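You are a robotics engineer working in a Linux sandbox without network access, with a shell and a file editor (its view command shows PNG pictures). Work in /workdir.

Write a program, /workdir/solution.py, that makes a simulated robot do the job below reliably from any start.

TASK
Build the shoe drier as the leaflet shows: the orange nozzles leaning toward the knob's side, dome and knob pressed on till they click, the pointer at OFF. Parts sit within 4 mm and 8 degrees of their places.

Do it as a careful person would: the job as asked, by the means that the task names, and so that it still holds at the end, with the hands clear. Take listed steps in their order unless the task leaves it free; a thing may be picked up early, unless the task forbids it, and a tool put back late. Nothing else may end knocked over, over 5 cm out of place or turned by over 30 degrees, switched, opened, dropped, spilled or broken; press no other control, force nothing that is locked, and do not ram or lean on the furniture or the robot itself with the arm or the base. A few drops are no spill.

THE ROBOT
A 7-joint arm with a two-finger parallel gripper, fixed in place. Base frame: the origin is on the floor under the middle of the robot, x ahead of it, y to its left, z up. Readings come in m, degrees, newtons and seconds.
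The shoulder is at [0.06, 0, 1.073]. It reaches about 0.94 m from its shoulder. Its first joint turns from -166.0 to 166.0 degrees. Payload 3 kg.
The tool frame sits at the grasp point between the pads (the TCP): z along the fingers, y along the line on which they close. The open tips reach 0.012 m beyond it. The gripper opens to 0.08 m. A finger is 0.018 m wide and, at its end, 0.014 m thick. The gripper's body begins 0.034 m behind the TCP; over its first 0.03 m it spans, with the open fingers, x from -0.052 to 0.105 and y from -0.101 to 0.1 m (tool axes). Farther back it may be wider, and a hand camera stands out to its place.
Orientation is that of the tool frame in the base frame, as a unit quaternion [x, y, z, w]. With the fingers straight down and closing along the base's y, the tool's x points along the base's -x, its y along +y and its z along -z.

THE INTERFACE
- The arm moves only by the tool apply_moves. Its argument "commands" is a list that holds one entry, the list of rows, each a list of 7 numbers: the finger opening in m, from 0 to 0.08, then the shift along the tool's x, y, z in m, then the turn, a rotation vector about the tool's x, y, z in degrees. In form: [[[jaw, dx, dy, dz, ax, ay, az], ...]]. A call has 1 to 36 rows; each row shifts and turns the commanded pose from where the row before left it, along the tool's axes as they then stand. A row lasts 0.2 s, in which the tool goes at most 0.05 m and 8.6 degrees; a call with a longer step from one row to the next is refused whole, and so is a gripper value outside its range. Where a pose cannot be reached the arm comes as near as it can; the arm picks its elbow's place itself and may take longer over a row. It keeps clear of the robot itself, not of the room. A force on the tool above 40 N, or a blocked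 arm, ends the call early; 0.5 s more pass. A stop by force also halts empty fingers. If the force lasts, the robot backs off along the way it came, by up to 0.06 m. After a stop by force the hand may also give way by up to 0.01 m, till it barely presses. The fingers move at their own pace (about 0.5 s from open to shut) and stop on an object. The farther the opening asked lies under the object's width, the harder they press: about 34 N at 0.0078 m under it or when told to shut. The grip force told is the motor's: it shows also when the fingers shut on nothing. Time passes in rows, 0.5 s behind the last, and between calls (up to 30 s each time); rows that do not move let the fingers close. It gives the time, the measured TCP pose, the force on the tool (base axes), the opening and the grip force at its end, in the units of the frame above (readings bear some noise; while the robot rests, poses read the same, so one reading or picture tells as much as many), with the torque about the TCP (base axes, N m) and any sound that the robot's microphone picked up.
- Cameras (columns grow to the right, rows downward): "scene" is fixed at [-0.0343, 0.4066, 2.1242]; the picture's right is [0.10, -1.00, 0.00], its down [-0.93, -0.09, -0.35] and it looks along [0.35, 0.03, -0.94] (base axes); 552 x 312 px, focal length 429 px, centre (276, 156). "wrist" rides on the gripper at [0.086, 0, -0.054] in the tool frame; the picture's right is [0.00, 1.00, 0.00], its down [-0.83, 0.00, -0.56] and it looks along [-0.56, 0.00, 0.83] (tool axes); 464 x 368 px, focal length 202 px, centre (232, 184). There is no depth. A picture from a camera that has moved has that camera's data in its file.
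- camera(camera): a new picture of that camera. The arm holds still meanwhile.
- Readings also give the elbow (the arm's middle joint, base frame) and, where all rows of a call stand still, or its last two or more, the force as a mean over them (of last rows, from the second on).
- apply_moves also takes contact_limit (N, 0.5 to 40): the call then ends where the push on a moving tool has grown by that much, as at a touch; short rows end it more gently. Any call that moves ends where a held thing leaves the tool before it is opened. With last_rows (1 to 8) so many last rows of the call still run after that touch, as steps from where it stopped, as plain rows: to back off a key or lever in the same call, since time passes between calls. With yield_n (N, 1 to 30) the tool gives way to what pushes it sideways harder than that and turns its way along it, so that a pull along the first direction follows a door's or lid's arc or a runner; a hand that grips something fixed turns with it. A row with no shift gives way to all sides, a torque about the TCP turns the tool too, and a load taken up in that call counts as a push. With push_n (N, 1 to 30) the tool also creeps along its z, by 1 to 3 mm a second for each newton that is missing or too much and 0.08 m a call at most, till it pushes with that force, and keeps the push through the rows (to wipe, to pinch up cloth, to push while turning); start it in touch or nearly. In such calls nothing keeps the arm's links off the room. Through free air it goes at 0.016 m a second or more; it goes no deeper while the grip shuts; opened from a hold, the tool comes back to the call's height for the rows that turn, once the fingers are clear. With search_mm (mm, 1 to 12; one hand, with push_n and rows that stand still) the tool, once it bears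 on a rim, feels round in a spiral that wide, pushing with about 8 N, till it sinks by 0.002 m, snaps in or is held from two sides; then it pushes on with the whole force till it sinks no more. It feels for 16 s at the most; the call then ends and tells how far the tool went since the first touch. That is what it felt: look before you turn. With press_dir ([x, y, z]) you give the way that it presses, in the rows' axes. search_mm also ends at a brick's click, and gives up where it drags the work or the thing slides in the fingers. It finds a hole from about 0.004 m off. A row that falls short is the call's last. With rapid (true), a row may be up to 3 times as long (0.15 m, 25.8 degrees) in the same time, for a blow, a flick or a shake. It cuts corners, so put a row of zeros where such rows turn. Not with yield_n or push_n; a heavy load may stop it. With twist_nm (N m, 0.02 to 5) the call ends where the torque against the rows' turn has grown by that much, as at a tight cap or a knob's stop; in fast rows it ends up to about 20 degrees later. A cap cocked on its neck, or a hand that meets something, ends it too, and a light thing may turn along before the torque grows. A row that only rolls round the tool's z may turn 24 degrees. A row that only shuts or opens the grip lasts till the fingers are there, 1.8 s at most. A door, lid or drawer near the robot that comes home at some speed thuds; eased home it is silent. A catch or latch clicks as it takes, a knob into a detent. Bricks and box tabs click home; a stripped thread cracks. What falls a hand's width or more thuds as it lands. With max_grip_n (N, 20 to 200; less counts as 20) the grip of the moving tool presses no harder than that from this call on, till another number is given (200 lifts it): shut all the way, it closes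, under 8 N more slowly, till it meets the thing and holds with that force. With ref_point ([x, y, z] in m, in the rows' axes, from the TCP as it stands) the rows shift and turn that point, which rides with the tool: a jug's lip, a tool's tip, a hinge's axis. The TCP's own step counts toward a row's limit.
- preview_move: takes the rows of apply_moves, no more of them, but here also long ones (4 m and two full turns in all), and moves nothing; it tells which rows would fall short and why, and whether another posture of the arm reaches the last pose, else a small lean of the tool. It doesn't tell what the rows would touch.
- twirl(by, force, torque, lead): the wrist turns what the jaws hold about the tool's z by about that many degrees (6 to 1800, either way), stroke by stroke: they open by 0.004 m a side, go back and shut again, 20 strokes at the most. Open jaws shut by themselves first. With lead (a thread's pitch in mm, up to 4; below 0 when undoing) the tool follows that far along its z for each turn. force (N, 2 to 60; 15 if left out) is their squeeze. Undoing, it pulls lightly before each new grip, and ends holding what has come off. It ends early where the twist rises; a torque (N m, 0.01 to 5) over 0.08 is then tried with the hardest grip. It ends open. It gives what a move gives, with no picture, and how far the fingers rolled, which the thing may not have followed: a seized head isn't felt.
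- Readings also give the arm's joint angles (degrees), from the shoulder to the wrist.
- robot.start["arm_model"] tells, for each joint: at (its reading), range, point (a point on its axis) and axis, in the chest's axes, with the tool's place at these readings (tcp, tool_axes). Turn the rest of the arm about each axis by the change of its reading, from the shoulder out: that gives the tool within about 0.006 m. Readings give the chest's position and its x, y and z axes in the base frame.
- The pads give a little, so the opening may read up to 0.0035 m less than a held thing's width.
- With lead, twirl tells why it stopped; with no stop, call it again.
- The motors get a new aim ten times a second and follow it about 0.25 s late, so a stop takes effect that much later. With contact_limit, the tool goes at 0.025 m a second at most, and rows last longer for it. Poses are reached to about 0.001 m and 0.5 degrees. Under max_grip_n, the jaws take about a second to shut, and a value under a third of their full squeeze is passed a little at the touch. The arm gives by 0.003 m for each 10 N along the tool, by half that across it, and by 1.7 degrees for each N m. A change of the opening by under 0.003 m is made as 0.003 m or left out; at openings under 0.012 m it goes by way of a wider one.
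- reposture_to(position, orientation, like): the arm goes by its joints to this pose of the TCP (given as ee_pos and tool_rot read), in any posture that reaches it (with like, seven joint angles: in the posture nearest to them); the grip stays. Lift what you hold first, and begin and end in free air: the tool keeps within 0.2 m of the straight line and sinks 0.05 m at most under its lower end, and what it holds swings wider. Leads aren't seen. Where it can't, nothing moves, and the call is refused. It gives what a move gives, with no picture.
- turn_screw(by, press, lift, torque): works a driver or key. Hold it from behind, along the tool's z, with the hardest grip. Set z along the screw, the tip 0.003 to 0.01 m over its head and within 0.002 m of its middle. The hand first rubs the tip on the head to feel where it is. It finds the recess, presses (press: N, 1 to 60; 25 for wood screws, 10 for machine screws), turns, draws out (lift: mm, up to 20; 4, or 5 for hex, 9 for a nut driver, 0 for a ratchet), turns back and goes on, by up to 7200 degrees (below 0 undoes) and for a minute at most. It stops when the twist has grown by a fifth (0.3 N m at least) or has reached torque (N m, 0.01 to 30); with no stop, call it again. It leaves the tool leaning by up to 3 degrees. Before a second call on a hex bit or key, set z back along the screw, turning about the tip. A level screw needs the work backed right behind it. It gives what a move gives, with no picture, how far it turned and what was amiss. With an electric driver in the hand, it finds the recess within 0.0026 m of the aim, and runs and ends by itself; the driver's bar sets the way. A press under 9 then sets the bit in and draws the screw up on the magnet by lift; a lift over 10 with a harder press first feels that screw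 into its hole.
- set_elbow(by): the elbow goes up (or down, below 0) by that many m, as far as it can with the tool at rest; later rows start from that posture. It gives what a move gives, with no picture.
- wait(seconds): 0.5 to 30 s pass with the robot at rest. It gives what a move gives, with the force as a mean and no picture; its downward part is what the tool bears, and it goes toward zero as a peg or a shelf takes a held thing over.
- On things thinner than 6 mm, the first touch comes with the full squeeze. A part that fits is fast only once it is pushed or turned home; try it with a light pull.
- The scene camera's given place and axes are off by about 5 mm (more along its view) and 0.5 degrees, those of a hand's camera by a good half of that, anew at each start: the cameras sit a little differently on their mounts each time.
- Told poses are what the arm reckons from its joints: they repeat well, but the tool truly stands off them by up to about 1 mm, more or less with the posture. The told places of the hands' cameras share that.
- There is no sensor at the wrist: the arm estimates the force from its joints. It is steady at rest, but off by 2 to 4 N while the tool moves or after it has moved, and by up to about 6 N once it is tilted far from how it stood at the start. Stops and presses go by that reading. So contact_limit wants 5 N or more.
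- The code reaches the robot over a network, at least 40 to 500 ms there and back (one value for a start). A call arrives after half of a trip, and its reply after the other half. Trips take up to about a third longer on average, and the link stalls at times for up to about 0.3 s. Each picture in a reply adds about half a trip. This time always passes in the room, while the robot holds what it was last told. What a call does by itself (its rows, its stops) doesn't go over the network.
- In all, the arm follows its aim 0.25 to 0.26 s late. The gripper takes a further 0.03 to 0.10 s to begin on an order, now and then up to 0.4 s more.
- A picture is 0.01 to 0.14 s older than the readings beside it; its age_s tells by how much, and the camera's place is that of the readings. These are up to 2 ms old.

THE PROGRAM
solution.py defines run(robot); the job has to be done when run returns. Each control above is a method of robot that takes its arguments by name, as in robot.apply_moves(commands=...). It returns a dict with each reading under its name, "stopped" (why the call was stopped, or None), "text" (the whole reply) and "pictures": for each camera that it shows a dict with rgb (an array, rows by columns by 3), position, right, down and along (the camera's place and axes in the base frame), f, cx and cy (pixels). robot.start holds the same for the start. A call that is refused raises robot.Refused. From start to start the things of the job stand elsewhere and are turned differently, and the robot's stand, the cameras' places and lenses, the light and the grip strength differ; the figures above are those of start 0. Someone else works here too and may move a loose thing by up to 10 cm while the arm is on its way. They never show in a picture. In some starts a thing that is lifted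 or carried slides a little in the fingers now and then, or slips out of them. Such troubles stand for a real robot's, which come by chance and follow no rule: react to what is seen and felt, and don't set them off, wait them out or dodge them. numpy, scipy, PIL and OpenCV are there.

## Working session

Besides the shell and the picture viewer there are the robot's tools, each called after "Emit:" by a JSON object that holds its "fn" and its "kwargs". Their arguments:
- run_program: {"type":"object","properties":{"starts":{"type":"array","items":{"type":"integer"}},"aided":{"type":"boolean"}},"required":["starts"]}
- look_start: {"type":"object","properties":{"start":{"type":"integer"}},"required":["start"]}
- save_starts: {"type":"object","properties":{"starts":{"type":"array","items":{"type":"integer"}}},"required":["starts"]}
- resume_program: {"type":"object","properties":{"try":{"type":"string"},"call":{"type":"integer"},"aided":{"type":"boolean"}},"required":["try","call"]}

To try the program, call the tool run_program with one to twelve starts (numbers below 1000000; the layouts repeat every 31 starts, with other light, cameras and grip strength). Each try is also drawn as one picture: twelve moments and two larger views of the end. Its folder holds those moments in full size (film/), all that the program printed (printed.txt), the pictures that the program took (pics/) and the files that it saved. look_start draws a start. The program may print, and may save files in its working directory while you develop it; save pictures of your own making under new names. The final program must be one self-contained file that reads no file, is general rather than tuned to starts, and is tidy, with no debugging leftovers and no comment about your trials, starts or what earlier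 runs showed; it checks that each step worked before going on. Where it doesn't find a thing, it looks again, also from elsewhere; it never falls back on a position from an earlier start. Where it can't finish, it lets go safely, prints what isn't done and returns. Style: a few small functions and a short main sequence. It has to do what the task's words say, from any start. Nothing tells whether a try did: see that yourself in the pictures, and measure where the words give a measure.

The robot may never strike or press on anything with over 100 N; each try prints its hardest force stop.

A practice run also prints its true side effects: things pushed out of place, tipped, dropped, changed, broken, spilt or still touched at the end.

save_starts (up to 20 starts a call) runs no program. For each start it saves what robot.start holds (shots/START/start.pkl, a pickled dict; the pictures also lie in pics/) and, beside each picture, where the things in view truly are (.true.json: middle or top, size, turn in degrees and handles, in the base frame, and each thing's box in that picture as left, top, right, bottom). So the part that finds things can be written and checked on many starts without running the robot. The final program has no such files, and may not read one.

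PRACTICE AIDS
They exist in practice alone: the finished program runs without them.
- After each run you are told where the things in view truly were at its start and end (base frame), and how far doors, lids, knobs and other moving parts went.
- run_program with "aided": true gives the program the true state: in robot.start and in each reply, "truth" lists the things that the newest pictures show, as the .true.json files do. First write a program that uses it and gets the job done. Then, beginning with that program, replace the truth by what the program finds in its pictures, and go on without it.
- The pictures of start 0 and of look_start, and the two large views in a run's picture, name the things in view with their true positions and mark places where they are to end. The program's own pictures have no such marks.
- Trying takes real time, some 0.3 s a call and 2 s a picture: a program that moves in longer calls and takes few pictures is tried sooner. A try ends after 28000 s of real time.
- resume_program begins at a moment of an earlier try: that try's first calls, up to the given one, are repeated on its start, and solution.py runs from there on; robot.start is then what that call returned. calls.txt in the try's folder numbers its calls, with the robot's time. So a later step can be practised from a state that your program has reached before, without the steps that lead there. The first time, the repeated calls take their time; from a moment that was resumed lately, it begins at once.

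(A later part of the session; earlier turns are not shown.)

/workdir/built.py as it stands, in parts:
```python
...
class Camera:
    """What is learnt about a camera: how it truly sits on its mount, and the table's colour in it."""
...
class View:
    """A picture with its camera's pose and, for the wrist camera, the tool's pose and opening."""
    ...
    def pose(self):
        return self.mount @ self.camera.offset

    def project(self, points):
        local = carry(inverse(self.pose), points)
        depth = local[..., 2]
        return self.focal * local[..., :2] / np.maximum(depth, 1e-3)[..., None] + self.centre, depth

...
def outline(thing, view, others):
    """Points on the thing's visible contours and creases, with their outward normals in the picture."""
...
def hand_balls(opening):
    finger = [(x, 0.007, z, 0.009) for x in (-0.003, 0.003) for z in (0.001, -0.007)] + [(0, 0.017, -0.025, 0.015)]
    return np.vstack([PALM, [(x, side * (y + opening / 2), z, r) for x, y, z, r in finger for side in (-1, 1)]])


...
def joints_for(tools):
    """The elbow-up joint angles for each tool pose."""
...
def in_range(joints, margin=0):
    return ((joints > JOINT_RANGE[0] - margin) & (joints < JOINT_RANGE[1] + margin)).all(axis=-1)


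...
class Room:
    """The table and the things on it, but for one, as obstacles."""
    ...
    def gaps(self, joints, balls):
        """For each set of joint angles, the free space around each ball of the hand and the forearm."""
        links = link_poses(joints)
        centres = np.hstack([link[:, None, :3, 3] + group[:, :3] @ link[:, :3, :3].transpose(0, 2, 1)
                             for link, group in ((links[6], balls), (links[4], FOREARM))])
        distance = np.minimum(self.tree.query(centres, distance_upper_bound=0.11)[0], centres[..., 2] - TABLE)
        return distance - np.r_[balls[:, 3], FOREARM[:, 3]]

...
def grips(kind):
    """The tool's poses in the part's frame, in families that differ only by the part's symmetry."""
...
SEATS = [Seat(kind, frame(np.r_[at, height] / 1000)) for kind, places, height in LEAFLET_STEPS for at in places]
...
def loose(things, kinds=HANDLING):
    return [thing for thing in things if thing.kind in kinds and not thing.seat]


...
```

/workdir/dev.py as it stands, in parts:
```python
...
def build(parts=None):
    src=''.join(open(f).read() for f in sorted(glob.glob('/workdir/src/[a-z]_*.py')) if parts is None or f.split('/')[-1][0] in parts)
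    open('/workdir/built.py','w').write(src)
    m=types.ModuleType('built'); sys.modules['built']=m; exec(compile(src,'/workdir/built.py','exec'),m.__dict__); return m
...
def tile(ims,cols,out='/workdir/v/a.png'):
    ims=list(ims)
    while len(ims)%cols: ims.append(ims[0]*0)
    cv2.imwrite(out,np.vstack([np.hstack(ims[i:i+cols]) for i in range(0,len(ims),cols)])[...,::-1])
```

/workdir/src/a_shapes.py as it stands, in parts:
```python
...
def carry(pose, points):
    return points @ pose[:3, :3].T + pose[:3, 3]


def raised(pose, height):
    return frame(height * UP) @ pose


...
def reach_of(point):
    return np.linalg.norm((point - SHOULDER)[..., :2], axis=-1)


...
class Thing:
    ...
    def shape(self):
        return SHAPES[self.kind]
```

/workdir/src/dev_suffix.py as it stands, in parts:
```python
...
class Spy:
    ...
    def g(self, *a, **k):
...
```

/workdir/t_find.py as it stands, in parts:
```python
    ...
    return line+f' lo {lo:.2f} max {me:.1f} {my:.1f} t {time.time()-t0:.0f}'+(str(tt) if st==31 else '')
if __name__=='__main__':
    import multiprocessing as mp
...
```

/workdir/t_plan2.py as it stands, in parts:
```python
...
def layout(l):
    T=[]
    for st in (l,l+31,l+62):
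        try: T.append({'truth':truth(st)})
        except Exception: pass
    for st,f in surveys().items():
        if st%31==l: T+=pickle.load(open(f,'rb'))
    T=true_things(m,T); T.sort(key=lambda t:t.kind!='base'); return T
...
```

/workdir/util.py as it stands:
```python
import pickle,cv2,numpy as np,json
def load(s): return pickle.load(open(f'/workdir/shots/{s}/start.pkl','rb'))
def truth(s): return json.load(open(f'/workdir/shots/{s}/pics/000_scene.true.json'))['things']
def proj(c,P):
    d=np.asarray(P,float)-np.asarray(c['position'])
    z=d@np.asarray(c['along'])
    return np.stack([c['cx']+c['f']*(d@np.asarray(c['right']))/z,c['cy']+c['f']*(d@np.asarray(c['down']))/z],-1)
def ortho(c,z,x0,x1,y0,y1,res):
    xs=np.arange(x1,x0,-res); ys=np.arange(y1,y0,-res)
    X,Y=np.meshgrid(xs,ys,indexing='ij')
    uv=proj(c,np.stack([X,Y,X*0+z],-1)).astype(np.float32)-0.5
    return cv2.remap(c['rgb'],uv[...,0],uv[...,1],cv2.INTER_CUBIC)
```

View /workdir/runs/013_start17/film.png

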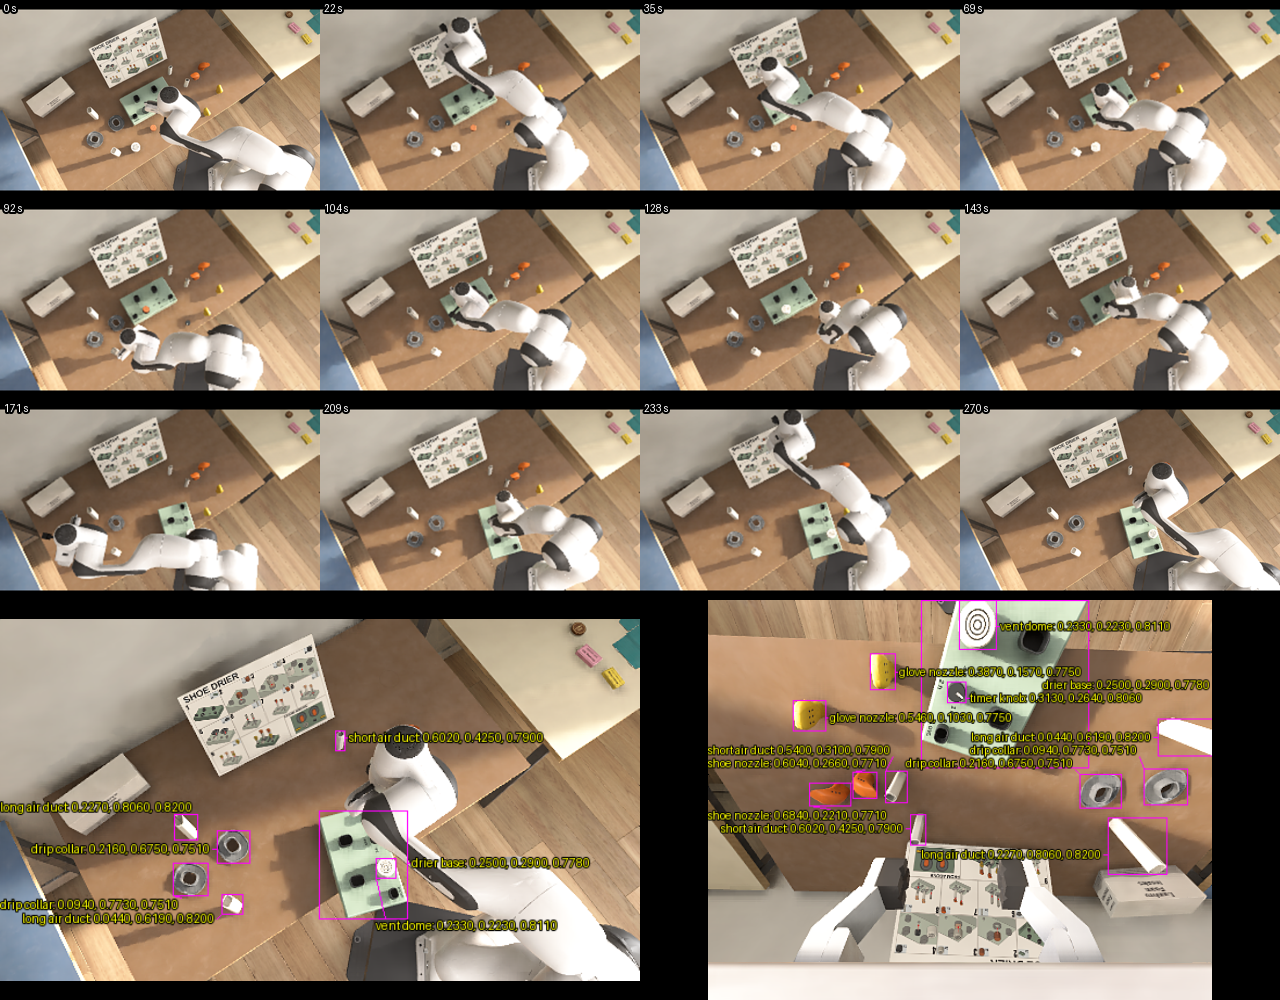

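```bash
cd /workdir && grep -E "mount|= press|= take|fit |settle|!!|snap|push_n|^end" runs/013_start9/log.txt | cut -c1-150 | sed 's/^ *//' | paste -sd' ' | sed 's/> mount/\n> mount/g; s/fit //g; s/, /,/g'; grep -E "passed its limit|blocked" runs/013_start17/log.txt | cut -c1-200
```

```text
> mount plug settle plug a0.67 d[0.1,0.1,0.3] r[-0.0,-0.0,-0.1] settle plug a0.71 d[-0.0,-0.4,0.2] r[0.0,-0.0,-0.4] = take strain 0.6 lean 9 w 0.035 plug d[-0.2,0.2,-0.2] r[0.1,0.3,-0.1] a0.75 base d[-0.1,0.6,-0.7] r[0.1,-0.2,-0.0] a0.76 plug d[-0.2,-0.1,0.1] r[-0.3,-0.1,0.3] a0.70 base d[-0.5,0.0,-0.8] r[-0.0,0.0,0.0] a0.78 #45 app t80.9 [360.3,421.2,829.9] F[0.3,-0.7,-1.3] w0.0346 {'push_n': 8}  stopped in row 2: it sank and bears again,or is held from two sides; = press True clicked False d[0.9,-1.6,0.9] r[-0.2,-0.1,-0.3] base d[-0.3,-0.6,-0.7] r[0.1,-0.1,0.3] a0.82 plug d[0.6,0.2,0.6] r[-0.3,1.0,0.2] a0.53 
> mount dome settle dome a0.76 d[-1.3,0.6,1.4] r[-0.0,0.0,-0.5] settle dome a0.74 d[0.2,0.1,-1.3] r[-0.0,0.0,-0.1] = take strain 0.0 lean -0 w 0.0512 dome d[-0.4,-1.2,-0.2] r[-0.6,0.3,1.1] a0.58 base d[0.9,-1.0,-0.5] r[0.1,0.0,-0.0] a0.77 dome d[-0.1,0.4,0.2] r[-0.2,-0.3,0.9] a0.68 base d[0.2,-0.1,-0.8] r[0.0,0.1,0.0] a0.80 #68 app t113.3 [358.8,420.4,821.7] F[-6.9,-0.4,2.4] w0.051 {'contact_limit': 28} snap CL    = press True clicked True d[-1.5,0.4,0.9] r[-0.4,0.1,0.4] base d[-0.2,-0.3,-0.7] r[0.1,0.1,0.2] a0.79 dome d[-1.0,0.7,2.1] r[-0.5,-1.1,-0.3] a0.58 
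> mount knob settle knob a0.62 d[-0.2,-0.5,0.2] r[-0.0,0.0,0.6] settle knob a0.71 d[-0.3,-0.8,0.0] r[-0.0,0.0,-0.3] = take strain 0.9 lean 9 w 0.0288 knob d[0.1,0.2,-0.3] r[-0.2,0.3,-0.3] a0.70 base d[0.1,-0.1,-0.7] r[-0.1,0.1,-0.0] a0.82 knob d[-0.1,-0.1,0.0] r[-0.2,0.0,-0.4] a0.69 base d[-0.3,0.4,-0.8] r[-0.1,0.0,-0.0] a0.86 #89 app t139.3 [430.2,365.2,814.8] F[-2.5,-2.3,-1.2] w0.0284 {'contact_limit': 28} snap CL    = press True clicked True d[-0.9,-0.4,1.2] r[-0.1,-0.1,-0.0] base d[0.2,-0.2,-0.8] r[-0.1,0.0,0.1] a0.83 knob d[-0.7,-0.1,1.5] r[-0.6,-0.4,0.6] a0.67 
> mount collar settle collar a0.51 d[0.3,-1.6,0.2] r[-0.0,0.0,0.5] settle collar a0.61 d[-0.1,-0.4,-0.2] r[-0.0,-0.0,-5.6] = take strain 1.3 lean -0 w 0.0402 collar d[-0.5,-0.5,0.1] r[0.7,-0.4,-0.3] a0.53 base d[-0.1,1.2,-1.1] r[0.3,0.2,0.1] a0.81 collar d[0.4,-0.1,-0.7] r[-0.8,0.3,0.4] a0.54 base d[0.2,-0.2,-0.8] r[0.2,0.3,0.0] a0.79 = press True clicked False d[0.2,-0.2,-0.4] r[-0.2,-0.3,-0.0] base d[-0.0,0.1,-1.1] r[0.3,0.2,0.0] a0.80 collar d[0.4,-0.2,0.1] r[0.2,-0.4,-0.2] a0.63 
> mount collar settle collar a0.65 d[0.3,0.6,-0.1] r[0.0,0.0,-7.3] settle collar a0.62 d[0.3,0.0,-0.6] r[-0.1,0.0,-0.3] = take strain 2.2 lean -9 w 0.0402 collar d[-0.6,-0.9,0.0] r[0.3,-0.2,-0.2] a0.65 base d[-0.7,-1.1,-0.4] r[-0.0,-0.1,-0.0] a0.78 collar d[-0.0,-0.5,-0.0] r[0.0,-0.1,-0.1] a0.65 base d[0.2,-0.6,-0.5] r[-0.2,0.0,-0.0] a0.82 = press True clicked False d[0.2,0.1,0.4] r[-0.0,-0.1,-0.0] base d[0.3,-0.1,-0.7] r[-0.1,0.1,-0.0] a0.77 collar d[-0.1,0.5,0.7] r[-0.1,0.1,-0.2] a0.69 
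> mount long duct settle long duct a0.70 d[-0.2,0.9,-0.2] r[-0.0,-0.0,0.2] settle long duct a0.77 d[0.2,-0.1,-0.8] r[-0.0,0.0,-0.1] = take strain 0.0 lean -0 w 0.026 long duct d[-1.0,-0.6,-0.5] r[-0.1,0.4,1.0] a0.73 base d[0.2,1.7,0.0] r[0.1,-0.0,-0.0] a0.75 long duct d[-0.2,-0.2,-0.0] r[-0.1,0.1,-0.1] a0.73 base d[-0.2,-0.1,-0.1] r[0.0,-0.0,-0.1] a0.77 = press True clicked False d[0.2,-0.9,-0.8] r[-0.2,-0.2,0.1] base d[-0.0,0.2,-0.1] r[0.0,-0.0,0.1] a0.74 long duct d[-0.3,-0.4,0.6] r[0.2,-0.0,0.7] a0.65 
> mount long duct settle long duct a0.74 d[-0.1,0.9,-0.3] r[-0.0,-0.0,-3.9] settle long duct a0.62 d[0.3,0.5,-1.0] r[-0.0,0.0,-1.7] = take strain 0.0 lean -0 w 0.026 long duct d[-0.8,-0.3,1.2] r[0.1,-0.2,-1.1] a0.74 base d[0.3,-0.1,0.3] r[0.0,0.1,0.0] a0.76 long duct d[-0.5,-1.2,-0.4] r[-0.4,0.4,0.4] a0.73 base d[0.1,-0.2,-0.2] r[0.1,0.1,0.0] a0.74 = press True clicked False d[-0.8,0.4,0.1] r[0.2,0.1,0.1] base d[-0.1,0.2,0.3] r[0.1,0.1,-0.0] a0.76 long duct d[-0.4,-0.4,-0.1] r[-0.2,-0.0,1.4] a0.65 
> mount shoe nozzle settle shoe nozzle a0.60 d[0.3,0.8,0.7] r[0.0,-0.0,-0.0] settle shoe nozzle a0.65 d[-0.7,0.2,-0.4] r[0.0,-0.0,0.8] = take strain 0.0 lean -0 w 0.0344 shoe nozzle d[0.7,0.1,-0.4] r[-0.2,-0.1,-0.0] a0.78 base d[-0.1,0.1,0.1] r[0.0,-0.0,0.0] a0.78 long duct d[0.0,-0.0,0.1] r[-0.1,0.3,-0.5] a0.68 shoe nozzle d[-0.3,0.1,-0.0] r[0.0,0.1,-0.2] a0.74 base d[-0.1,-0.1,0.2] r[0.1,-0.0,-0.0] a0.79 long duct d[-0.1,0.0,0.2] r[0.5,-0.5,-0.5] a0.73 = press True clicked False d[1.1,0.8,0.5] r[-0.1,-0.4,-0.1] base d[-0.0,0.0,0.1] r[0.0,-0.0,0.0] a0.77 long duct d[-0.0,-0.0,-0.0] r[0.8,-0.5,-0.1] a0.65 shoe nozzle d[0.6,0.7,3.1] r[2.1,-1.2,-0.8] a0.48 !! check the shoe nozzle does not sit on its seat !! mount the shoe nozzle does not sit on its seat 
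> mount shoe nozzle settle shoe nozzle a0.74 d[0.7,0.5,0.1] r[0.0,0.0,-0.6] settle shoe nozzle a0.63 d[-0.4,0.1,0.1] r[0.0,0.0,0.2] = take strain 0.2 lean -0 w 0.0344 shoe nozzle d[-0.4,-0.7,0.2] r[0.1,-0.4,1.2] a0.70 base d[-0.2,-1.0,0.2] r[-0.1,0.0,-0.0] a0.76 long duct d[0.0,0.0,0.1] r[0.1,-0.1,0.2] a0.66 shoe nozzle d[0.1,-0.4,0.0] r[0.1,0.1,-0.2] a0.66 base d[0.2,0.1,-0.1] r[-0.1,-0.1,0.0] a0.77 long duct d[0.1,-0.0,0.1] r[-0.5,0.5,-0.6] a0.64 shoe nozzle d[-0.3,-0.2,0.0] r[0.2,0.3,-0.3] a0.69 base d[-0.1,-0.2,0.1] r[-0.1,-0.1,0.0] a0.77 long duct d[0.1,-0.0,-0.0] r[-0.3,0.2,-0.2] a0.70 = press True clicked False d[1.0,0.3,0.1] r[0.3,-0.3,-0.1] base d[0.1,0.1,-0.0] r[-0.1,-0.0,-0.0] a0.76 long duct d[0.0,0.0,-0.0] r[-0.5,0.4,-0.0] a0.62 shoe nozzle d[-1.1,-1.2,1.4] r[2.3,-1.3,-1.7] a0.64 
> mount short duct settle short duct a0.73 d[-0.6,0.2,0.2] r[-0.0,0.0,25.7] settle short duct a0.69 d[-0.2,0.1,0.2] r[0.0,-0.0,-9.4] settle short duct a0.68 d[1.9,-0.3,-0.2] r[-0.0,-0.0,3.1] = take strain 0.0 lean -0 w 0.018 short duct d[1.8,-1.4,-0.7] r[-0.1,0.1,-0.0] a0.62 base d[-0.1,0.0,0.2] r[0.1,0.1,0.0] a0.78 short duct d[0.3,-0.2,0.1] r[0.3,0.1,-0.2] a0.66 base d[0.3,0.0,0.1] r[0.1,0.1,0.0] a0.79 = press True clicked False d[-0.2,0.1,-0.9] r[0.0,0.0,0.1] base d[-0.3,0.1,0.3] r[0.1,0.1,-0.0] a0.78 short duct d[-0.2,0.2,-1.1] r[0.1,0.4,0.1] a0.65 
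> mount short duct settle short duct a0.74 d[1.3,0.8,-0.2] r[-0.0,0.0,-8.3] settle short duct a0.68 d[-0.2,0.1,-0.5] r[-0.0,0.0,4.9] = take strain 0.1 lean -0 w 0.018 short duct d[-0.1,-0.9,-0.6] r[0.4,0.3,-0.1] a0.59 base d[0.6,-0.4,0.4] r[0.1,0.0,-0.1] a0.78 short duct d[0.5,0.1,-0.5] r[0.5,0.4,-0.4] a0.61 base d[0.2,0.0,0.3] r[0.1,0.1,0.0] a0.77 = press True clicked False d[0.6,0.2,-1.3] r[-0.1,0.1,0.2] base d[-0.0,-0.1,0.5] r[0.1,0.0,0.0] a0.80 short duct d[0.0,0.2,-0.4] r[-0.0,0.1,-2.2] a0.63 
> mount glove nozzle settle glove nozzle a0.60 d[0.4,0.4,0.2] r[0.0,0.0,-0.9] settle glove nozzle a0.69 d[0.6,0.1,-0.8] r[0.0,-0.0,0.2] = take strain 0.0 lean -0 w 0.0202 glove nozzle d[0.2,-0.5,-0.1] r[0.3,0.2,-1.3] a0.58 base d[-1.1,0.5,0.8] r[0.1,0.1,0.0] a0.79 short duct d[-0.0,0.0,-0.1] r[0.1,0.2,-0.1] a0.63 glove nozzle d[0.7,-0.3,-0.2] r[0.4,-0.6,1.1] a0.57 base d[0.1,-0.2,0.5] r[0.1,0.1,0.0] a0.78 short duct d[-0.1,0.0,0.0] r[-0.9,-0.9,0.1] a0.58 glove nozzle d[-0.4,0.2,0.2] r[0.3,0.8,-0.2] a0.59 base d[0.1,0.2,0.5] r[0.1,0.1,0.0] a0.78 short duct d[-0.0,0.0,-0.0] r[-0.5,-0.6,0.0] a0.64 #318 app t468.9 [296.7,459.5,944.2] F[0.0,2.2,7.7] w0.0204 {'push_n': 8}    ean force: [-2.76,0.15,7.14]|moment: [0.27,0.24,0.08]|grip_widt = press True clicked False d[4.4,-1.6,-0.5] r[1.8,0.6,0.2] base d[0.1,-0.1,0.7] r[0.1,0.1,-0.0] a0.81 short duct d[-0.0,0.0,-0.0] r[-0.2,-0.3,-0.0] a0.48 glove nozzle d[-0.0,-0.0,1.2] r[-0.3,-0.5,0.3] a0.45 
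> mount glove nozzle settle glove nozzle a0.62 d[0.6,0.4,0.2] r[0.0,0.0,-2.0] settle glove nozzle a0.68 d[0.1,-0.0,-0.7] r[0.0,-0.0,0.7] = take strain 0.0 lean -0 w 0.0202 glove nozzle d[1.4,-1.0,-0.3] r[0.1,-0.8,-0.4] a0.51 base d[0.7,-0.6,0.7] r[0.1,0.0,-0.1] a0.78 short duct d[-0.0,0.0,-0.1] r[0.3,-0.4,0.2] a0.61 glove nozzle d[0.2,0.4,0.1] r[0.1,-0.0,0.2] a0.54 base d[-0.0,0.4,0.6] r[0.1,0.0,-0.0] a0.79 short duct d[-0.0,0.0,-0.0] r[-0.8,-1.0,-0.1] a0.53 glove nozzle d[-0.1,0.2,-0.2] r[0.2,0.0,0.2] a0.57 base d[0.0,-0.1,0.5] r[0.1,0.1,0.0] a0.81 short duct d[0.0,-0.0,-0.0] r[0.2,1.3,-0.1] a0.44 = press True clicked False d[1.5,2.2,0.2] r[0.0,-0.3,0.0] base d[0.0,-0.0,0.6] r[0.1,0.0,-0.0] a0.80 short duct d[-0.0,-0.0,-0.0] r[0.3,-0.5,0.1] a0.25 glove nozzle d[0.3,0.0,-0.6] r[1.3,1.5,-0.7] a0.58 end 520.5 real 717 None
   #96 app t153.6 [304.4, 252.3, 808.1] F[0.9, 0.1, 0.5] w0.0  pop stopped in row 2: the force on the tool passed its limit at 436 N (the readings are from after the stop); the commanded pose is now t
   #126 rep t208.9 [300.2, 271.7, 830.0] F[-1.5, 1.7, 1.0] w0.0122  snap the force on the tool passed its limit at 78 N (the readings are from after the stop); the commanded pose is now the measured o
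   #157 app t267.5 [280.3, 234.4, 808.0] F[4.2, 4.0, -0.8] w0.0449   stopped in row 2: the force on the tool passed its limit at 49 N (the readings are from after the stop); the commanded pose is now 
```

```bash
cd /workdir && cat > ov.py <<'E'
"""ov.py RUN idxs scale cols [crop] : overlays of the things as known at the NEXT shot (after fitting), raw if idx is negative"""
from dev import *
m=build('abcdef')
def load(run): return pickle.load(open(f'/workdir/runs/{run}/shots.pkl','rb'))
def view(c):
    c=dict(c); c['rgb']=cv2.imdecode(c['rgb'],1); cam=m.Camera(); cam.offset=c['offset']; cam.table_colour=c['colour']
    return m.View(c,cam,c['tool'],c['w'])
def things(c): return [m.Thing(k,p,m.SEATS[s] if s is not None else None) for k,p,s,h in c['things']]
def held(c,T): return next((t for t,x in zip(T,c['things']) if x[3]),None)
def draw(v,T,scale,label='',crop=None):
    im=cv2.resize(v.rgb.astype(np.uint8),None,fx=scale,fy=scale,interpolation=cv2.INTER_CUBIC)
    for t in T:
        try: P,_=m.outline(t,v,T)
        except Exception: continue
        for u in ((v.project(P)[0]+.5)*scale).astype(int): im[max(u[1]-1,0):u[1]+(scale>2),max(u[0]-1,0):u[0]+(scale>2)]=(0,255,255)
    im=np.ascontiguousarray(im[::-1,::-1])
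    if crop: im=np.ascontiguousarray(im[int(crop[1]*scale):int(crop[3]*scale),int(crop[0]*scale):int(crop[2]*scale)])
    cv2.putText(im,label,(5,18),0,0.55,(255,0,0),2); return im
if __name__=='__main__':
    S=load(sys.argv[1]); crop=eval(sys.argv[5]) if len(sys.argv)>5 else None
    tile([draw(view(S[abs(i)]),things(S[i]) if i>=0 else [],float(sys.argv[3]),f"{abs(i)} {S[abs(i)]['name']}",crop) for i in map(int,sys.argv[2].split(','))],int(sys.argv[4]))
E
python -c "
from ov import *
S=load('013_start9'); print([(i,c['name']) for i,c in enumerate(S) if 'nozzle' in c['name']])"
```

```text
[(44, 'inspect shoe nozzle'), (45, 'inspect shoe nozzle'), (46, 'line_up shoe nozzle'), (47, 'line_up shoe nozzle'), (48, 'check shoe nozzle'), (58, 'inspect shoe nozzle'), (59, 'inspect shoe nozzle'), (60, 'line_up shoe nozzle'), (61, 'line_up shoe nozzle'), (62, 'line_up shoe nozzle'), (63, 'check shoe nozzle'), (75, 'inspect glove nozzle'), (76, 'inspect glove nozzle'), (77, 'line_up glove nozzle'), (78, 'line_up glove nozzle'), (79, 'line_up glove nozzle'), (80, 'check glove nozzle'), (81, 'inspect glove nozzle'), (82, 'inspect glove nozzle'), (83, 'line_up glove nozzle'), (84, 'line_up glove nozzle'), (85, 'line_up glove nozzle'), (86, 'check glove nozzle')]
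```

```bash
cd /workdir && python ov.py 013_start9 46,47,48,62,77,78,79,80,83,84,85,86 3 4 "(152,20,312,240)"
```

```text
(no output)
```

View /workdir/v/a.png

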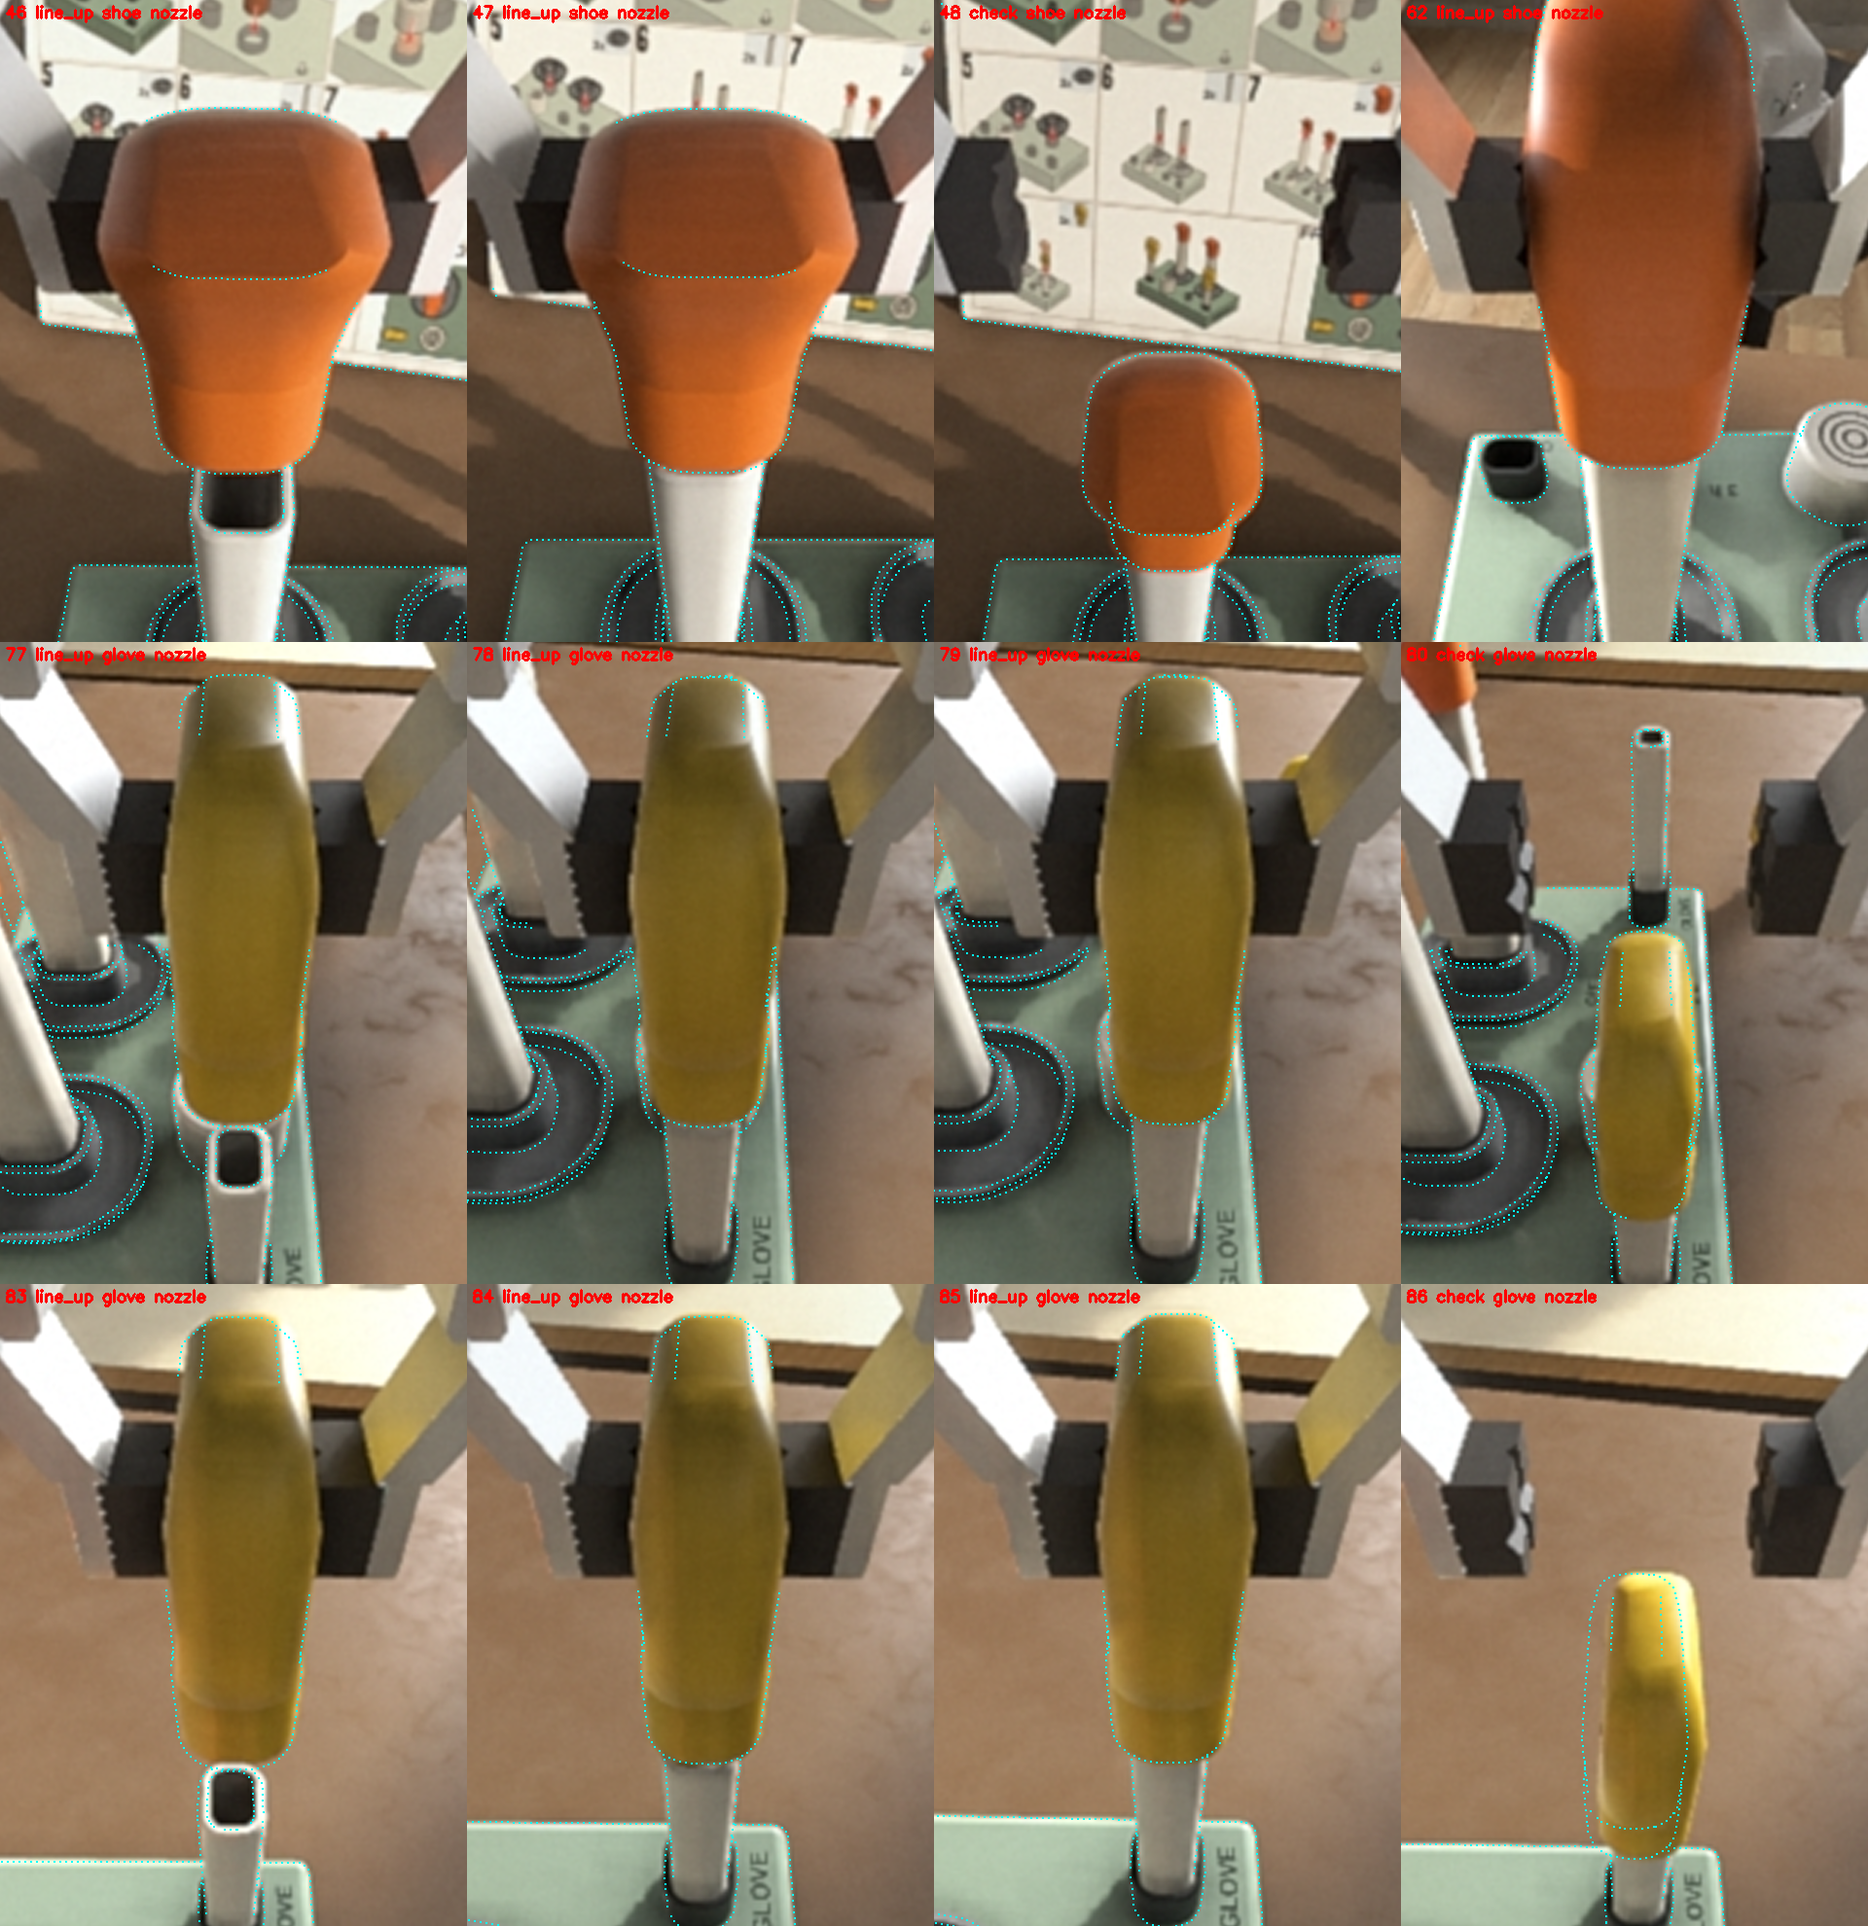

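```bash
cd /workdir && cat > t_blk.py <<'E'
from t_plan2 import *
def topview(T,S=700):
    im=np.full((S,S,3),255,np.uint8)
    for t in T:
        P=m.carry(t.pose,t.shape.vertices); px=np.int32(np.c_[(0.95-P[:,1]),(0.95-P[:,0])]*S/1.05)
        cv2.polylines(im,[cv2.convexHull(px)],True,(0,0,0),1); cv2.putText(im,t.kind[:2]+t.kind.split()[-1][0],tuple(px.mean(0).astype(int).tolist()),0,.45,(255,0,0),1)
    for r in (.4,.6,.8): cv2.circle(im,(int(.95*S/1.05),int(.89*S/1.05)),int(r*S/1.05),(180,180,255),1)
    return im
ims=[]
for l,kind in ((2,'collar'),(12,'collar'),(11,'long duct'),(29,'long duct'),(1,'short duct'),(27,'short duct')):
    T=layout(l); ims.append(topview(T,600))
    for p in m.loose(T,[kind]):
        room=m.Room(T,p); res=[]
        for P,w,d in m.grips(kind):
            for t in p.pose@P:
                J=m.joints_for(np.array([m.raised(t,h) for h in (0,.0225,.06)])); g=room.gaps(J,m.hand_balls(w+.012))
                if m.in_range(J).all(): res.append((g.min().round(4),w,round(np.degrees(np.arcsin(t[2,0]))),int(g.min(0).argmin())))
        print(l,kind,p.pose[:2,3].round(3),'r',m.reach_of(p.pose[:3,3]).round(3),len(res),[tuple(map(float,r)) for r in sorted(res)[::-1][:4]])
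tile(ims,3)
print(len(m.PALM),len(m.hand_balls(.02)))
E
python t_blk.py
```

```text
2 collar [0.32  0.834] r 0.874 3 [(-0.0569, 0.0482, 45.0, 47.0), (-0.0569, 0.0482, -45.0, 47.0), (-0.0623, 0.0482, -36.0, 47.0)]
2 collar [0.088 0.703] r 0.704 31 [(0.013, 0.0482, 0.0, 37.0), (0.013, 0.0402, 0.0, 37.0), (0.013, 0.0402, 0.0, 37.0), (0.0125, 0.0482, 9.0, 37.0)]
12 collar [0.579 0.708] r 0.878 2 [(-0.0394, 0.0482, 45.0, 48.0), (-0.0394, 0.0482, -45.0, 48.0)]
12 collar [0.207 0.773] r 0.787 17 [(0.013, 0.0482, 0.0, 37.0), (0.013, 0.0402, 0.0, 37.0), (0.013, 0.0402, 0.0, 37.0), (0.0125, 0.0482, -9.0, 42.0)]
11 long duct [0.535 0.712] r 0.856 6 [(-0.0164, 0.034, 36.0, 20.0), (-0.0164, 0.034, -36.0, 4.0), (-0.0199, 0.034, 27.0, 22.0), (-0.0199, 0.034, -27.0, 2.0)]
11 long duct [0.223 0.482] r 0.509 35 [(0.133, 0.034, 0.0, 37.0), (0.133, 0.026, 0.0, 37.0), (0.133, 0.026, 0.0, 37.0), (0.1325, 0.034, 9.0, 37.0)]
29 long duct [0.501 0.684] r 0.814 16 [(0.1325, 0.026, -9.0, 42.0), (0.0892, 0.026, 45.0, 26.0), (0.0802, 0.026, -18.0, 30.0), (0.0651, 0.026, -27.0, 30.0)]
29 long duct [0.453 0.831] r 0.919 0 []
1 short duct [0.788 0.329] r 0.799 20 [(0.1008, 0.024, 45.0, 38.0), (0.0815, 0.024, -45.0, 30.0), (0.0465, 0.024, 27.0, 28.0), (0.0451, 0.024, 18.0, 30.0)]
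1 short duct [0.87  0.374] r 0.892 2 [(-0.0139, 0.024, -36.0, 30.0), (-0.016, 0.024, -45.0, 30.0)]
27 short duct [0.778 0.254] r 0.762 26 [(0.0377, 0.018, 36.0, 0.0), (0.0365, 0.018, 27.0, 0.0), (0.0354, 0.018, 18.0, 0.0), (0.0345, 0.018, 9.0, 0.0)]
27 short duct [0.896 0.317] r 0.894 1 [(0.0093, 0.024, -45.0, 30.0)]
37 47
```

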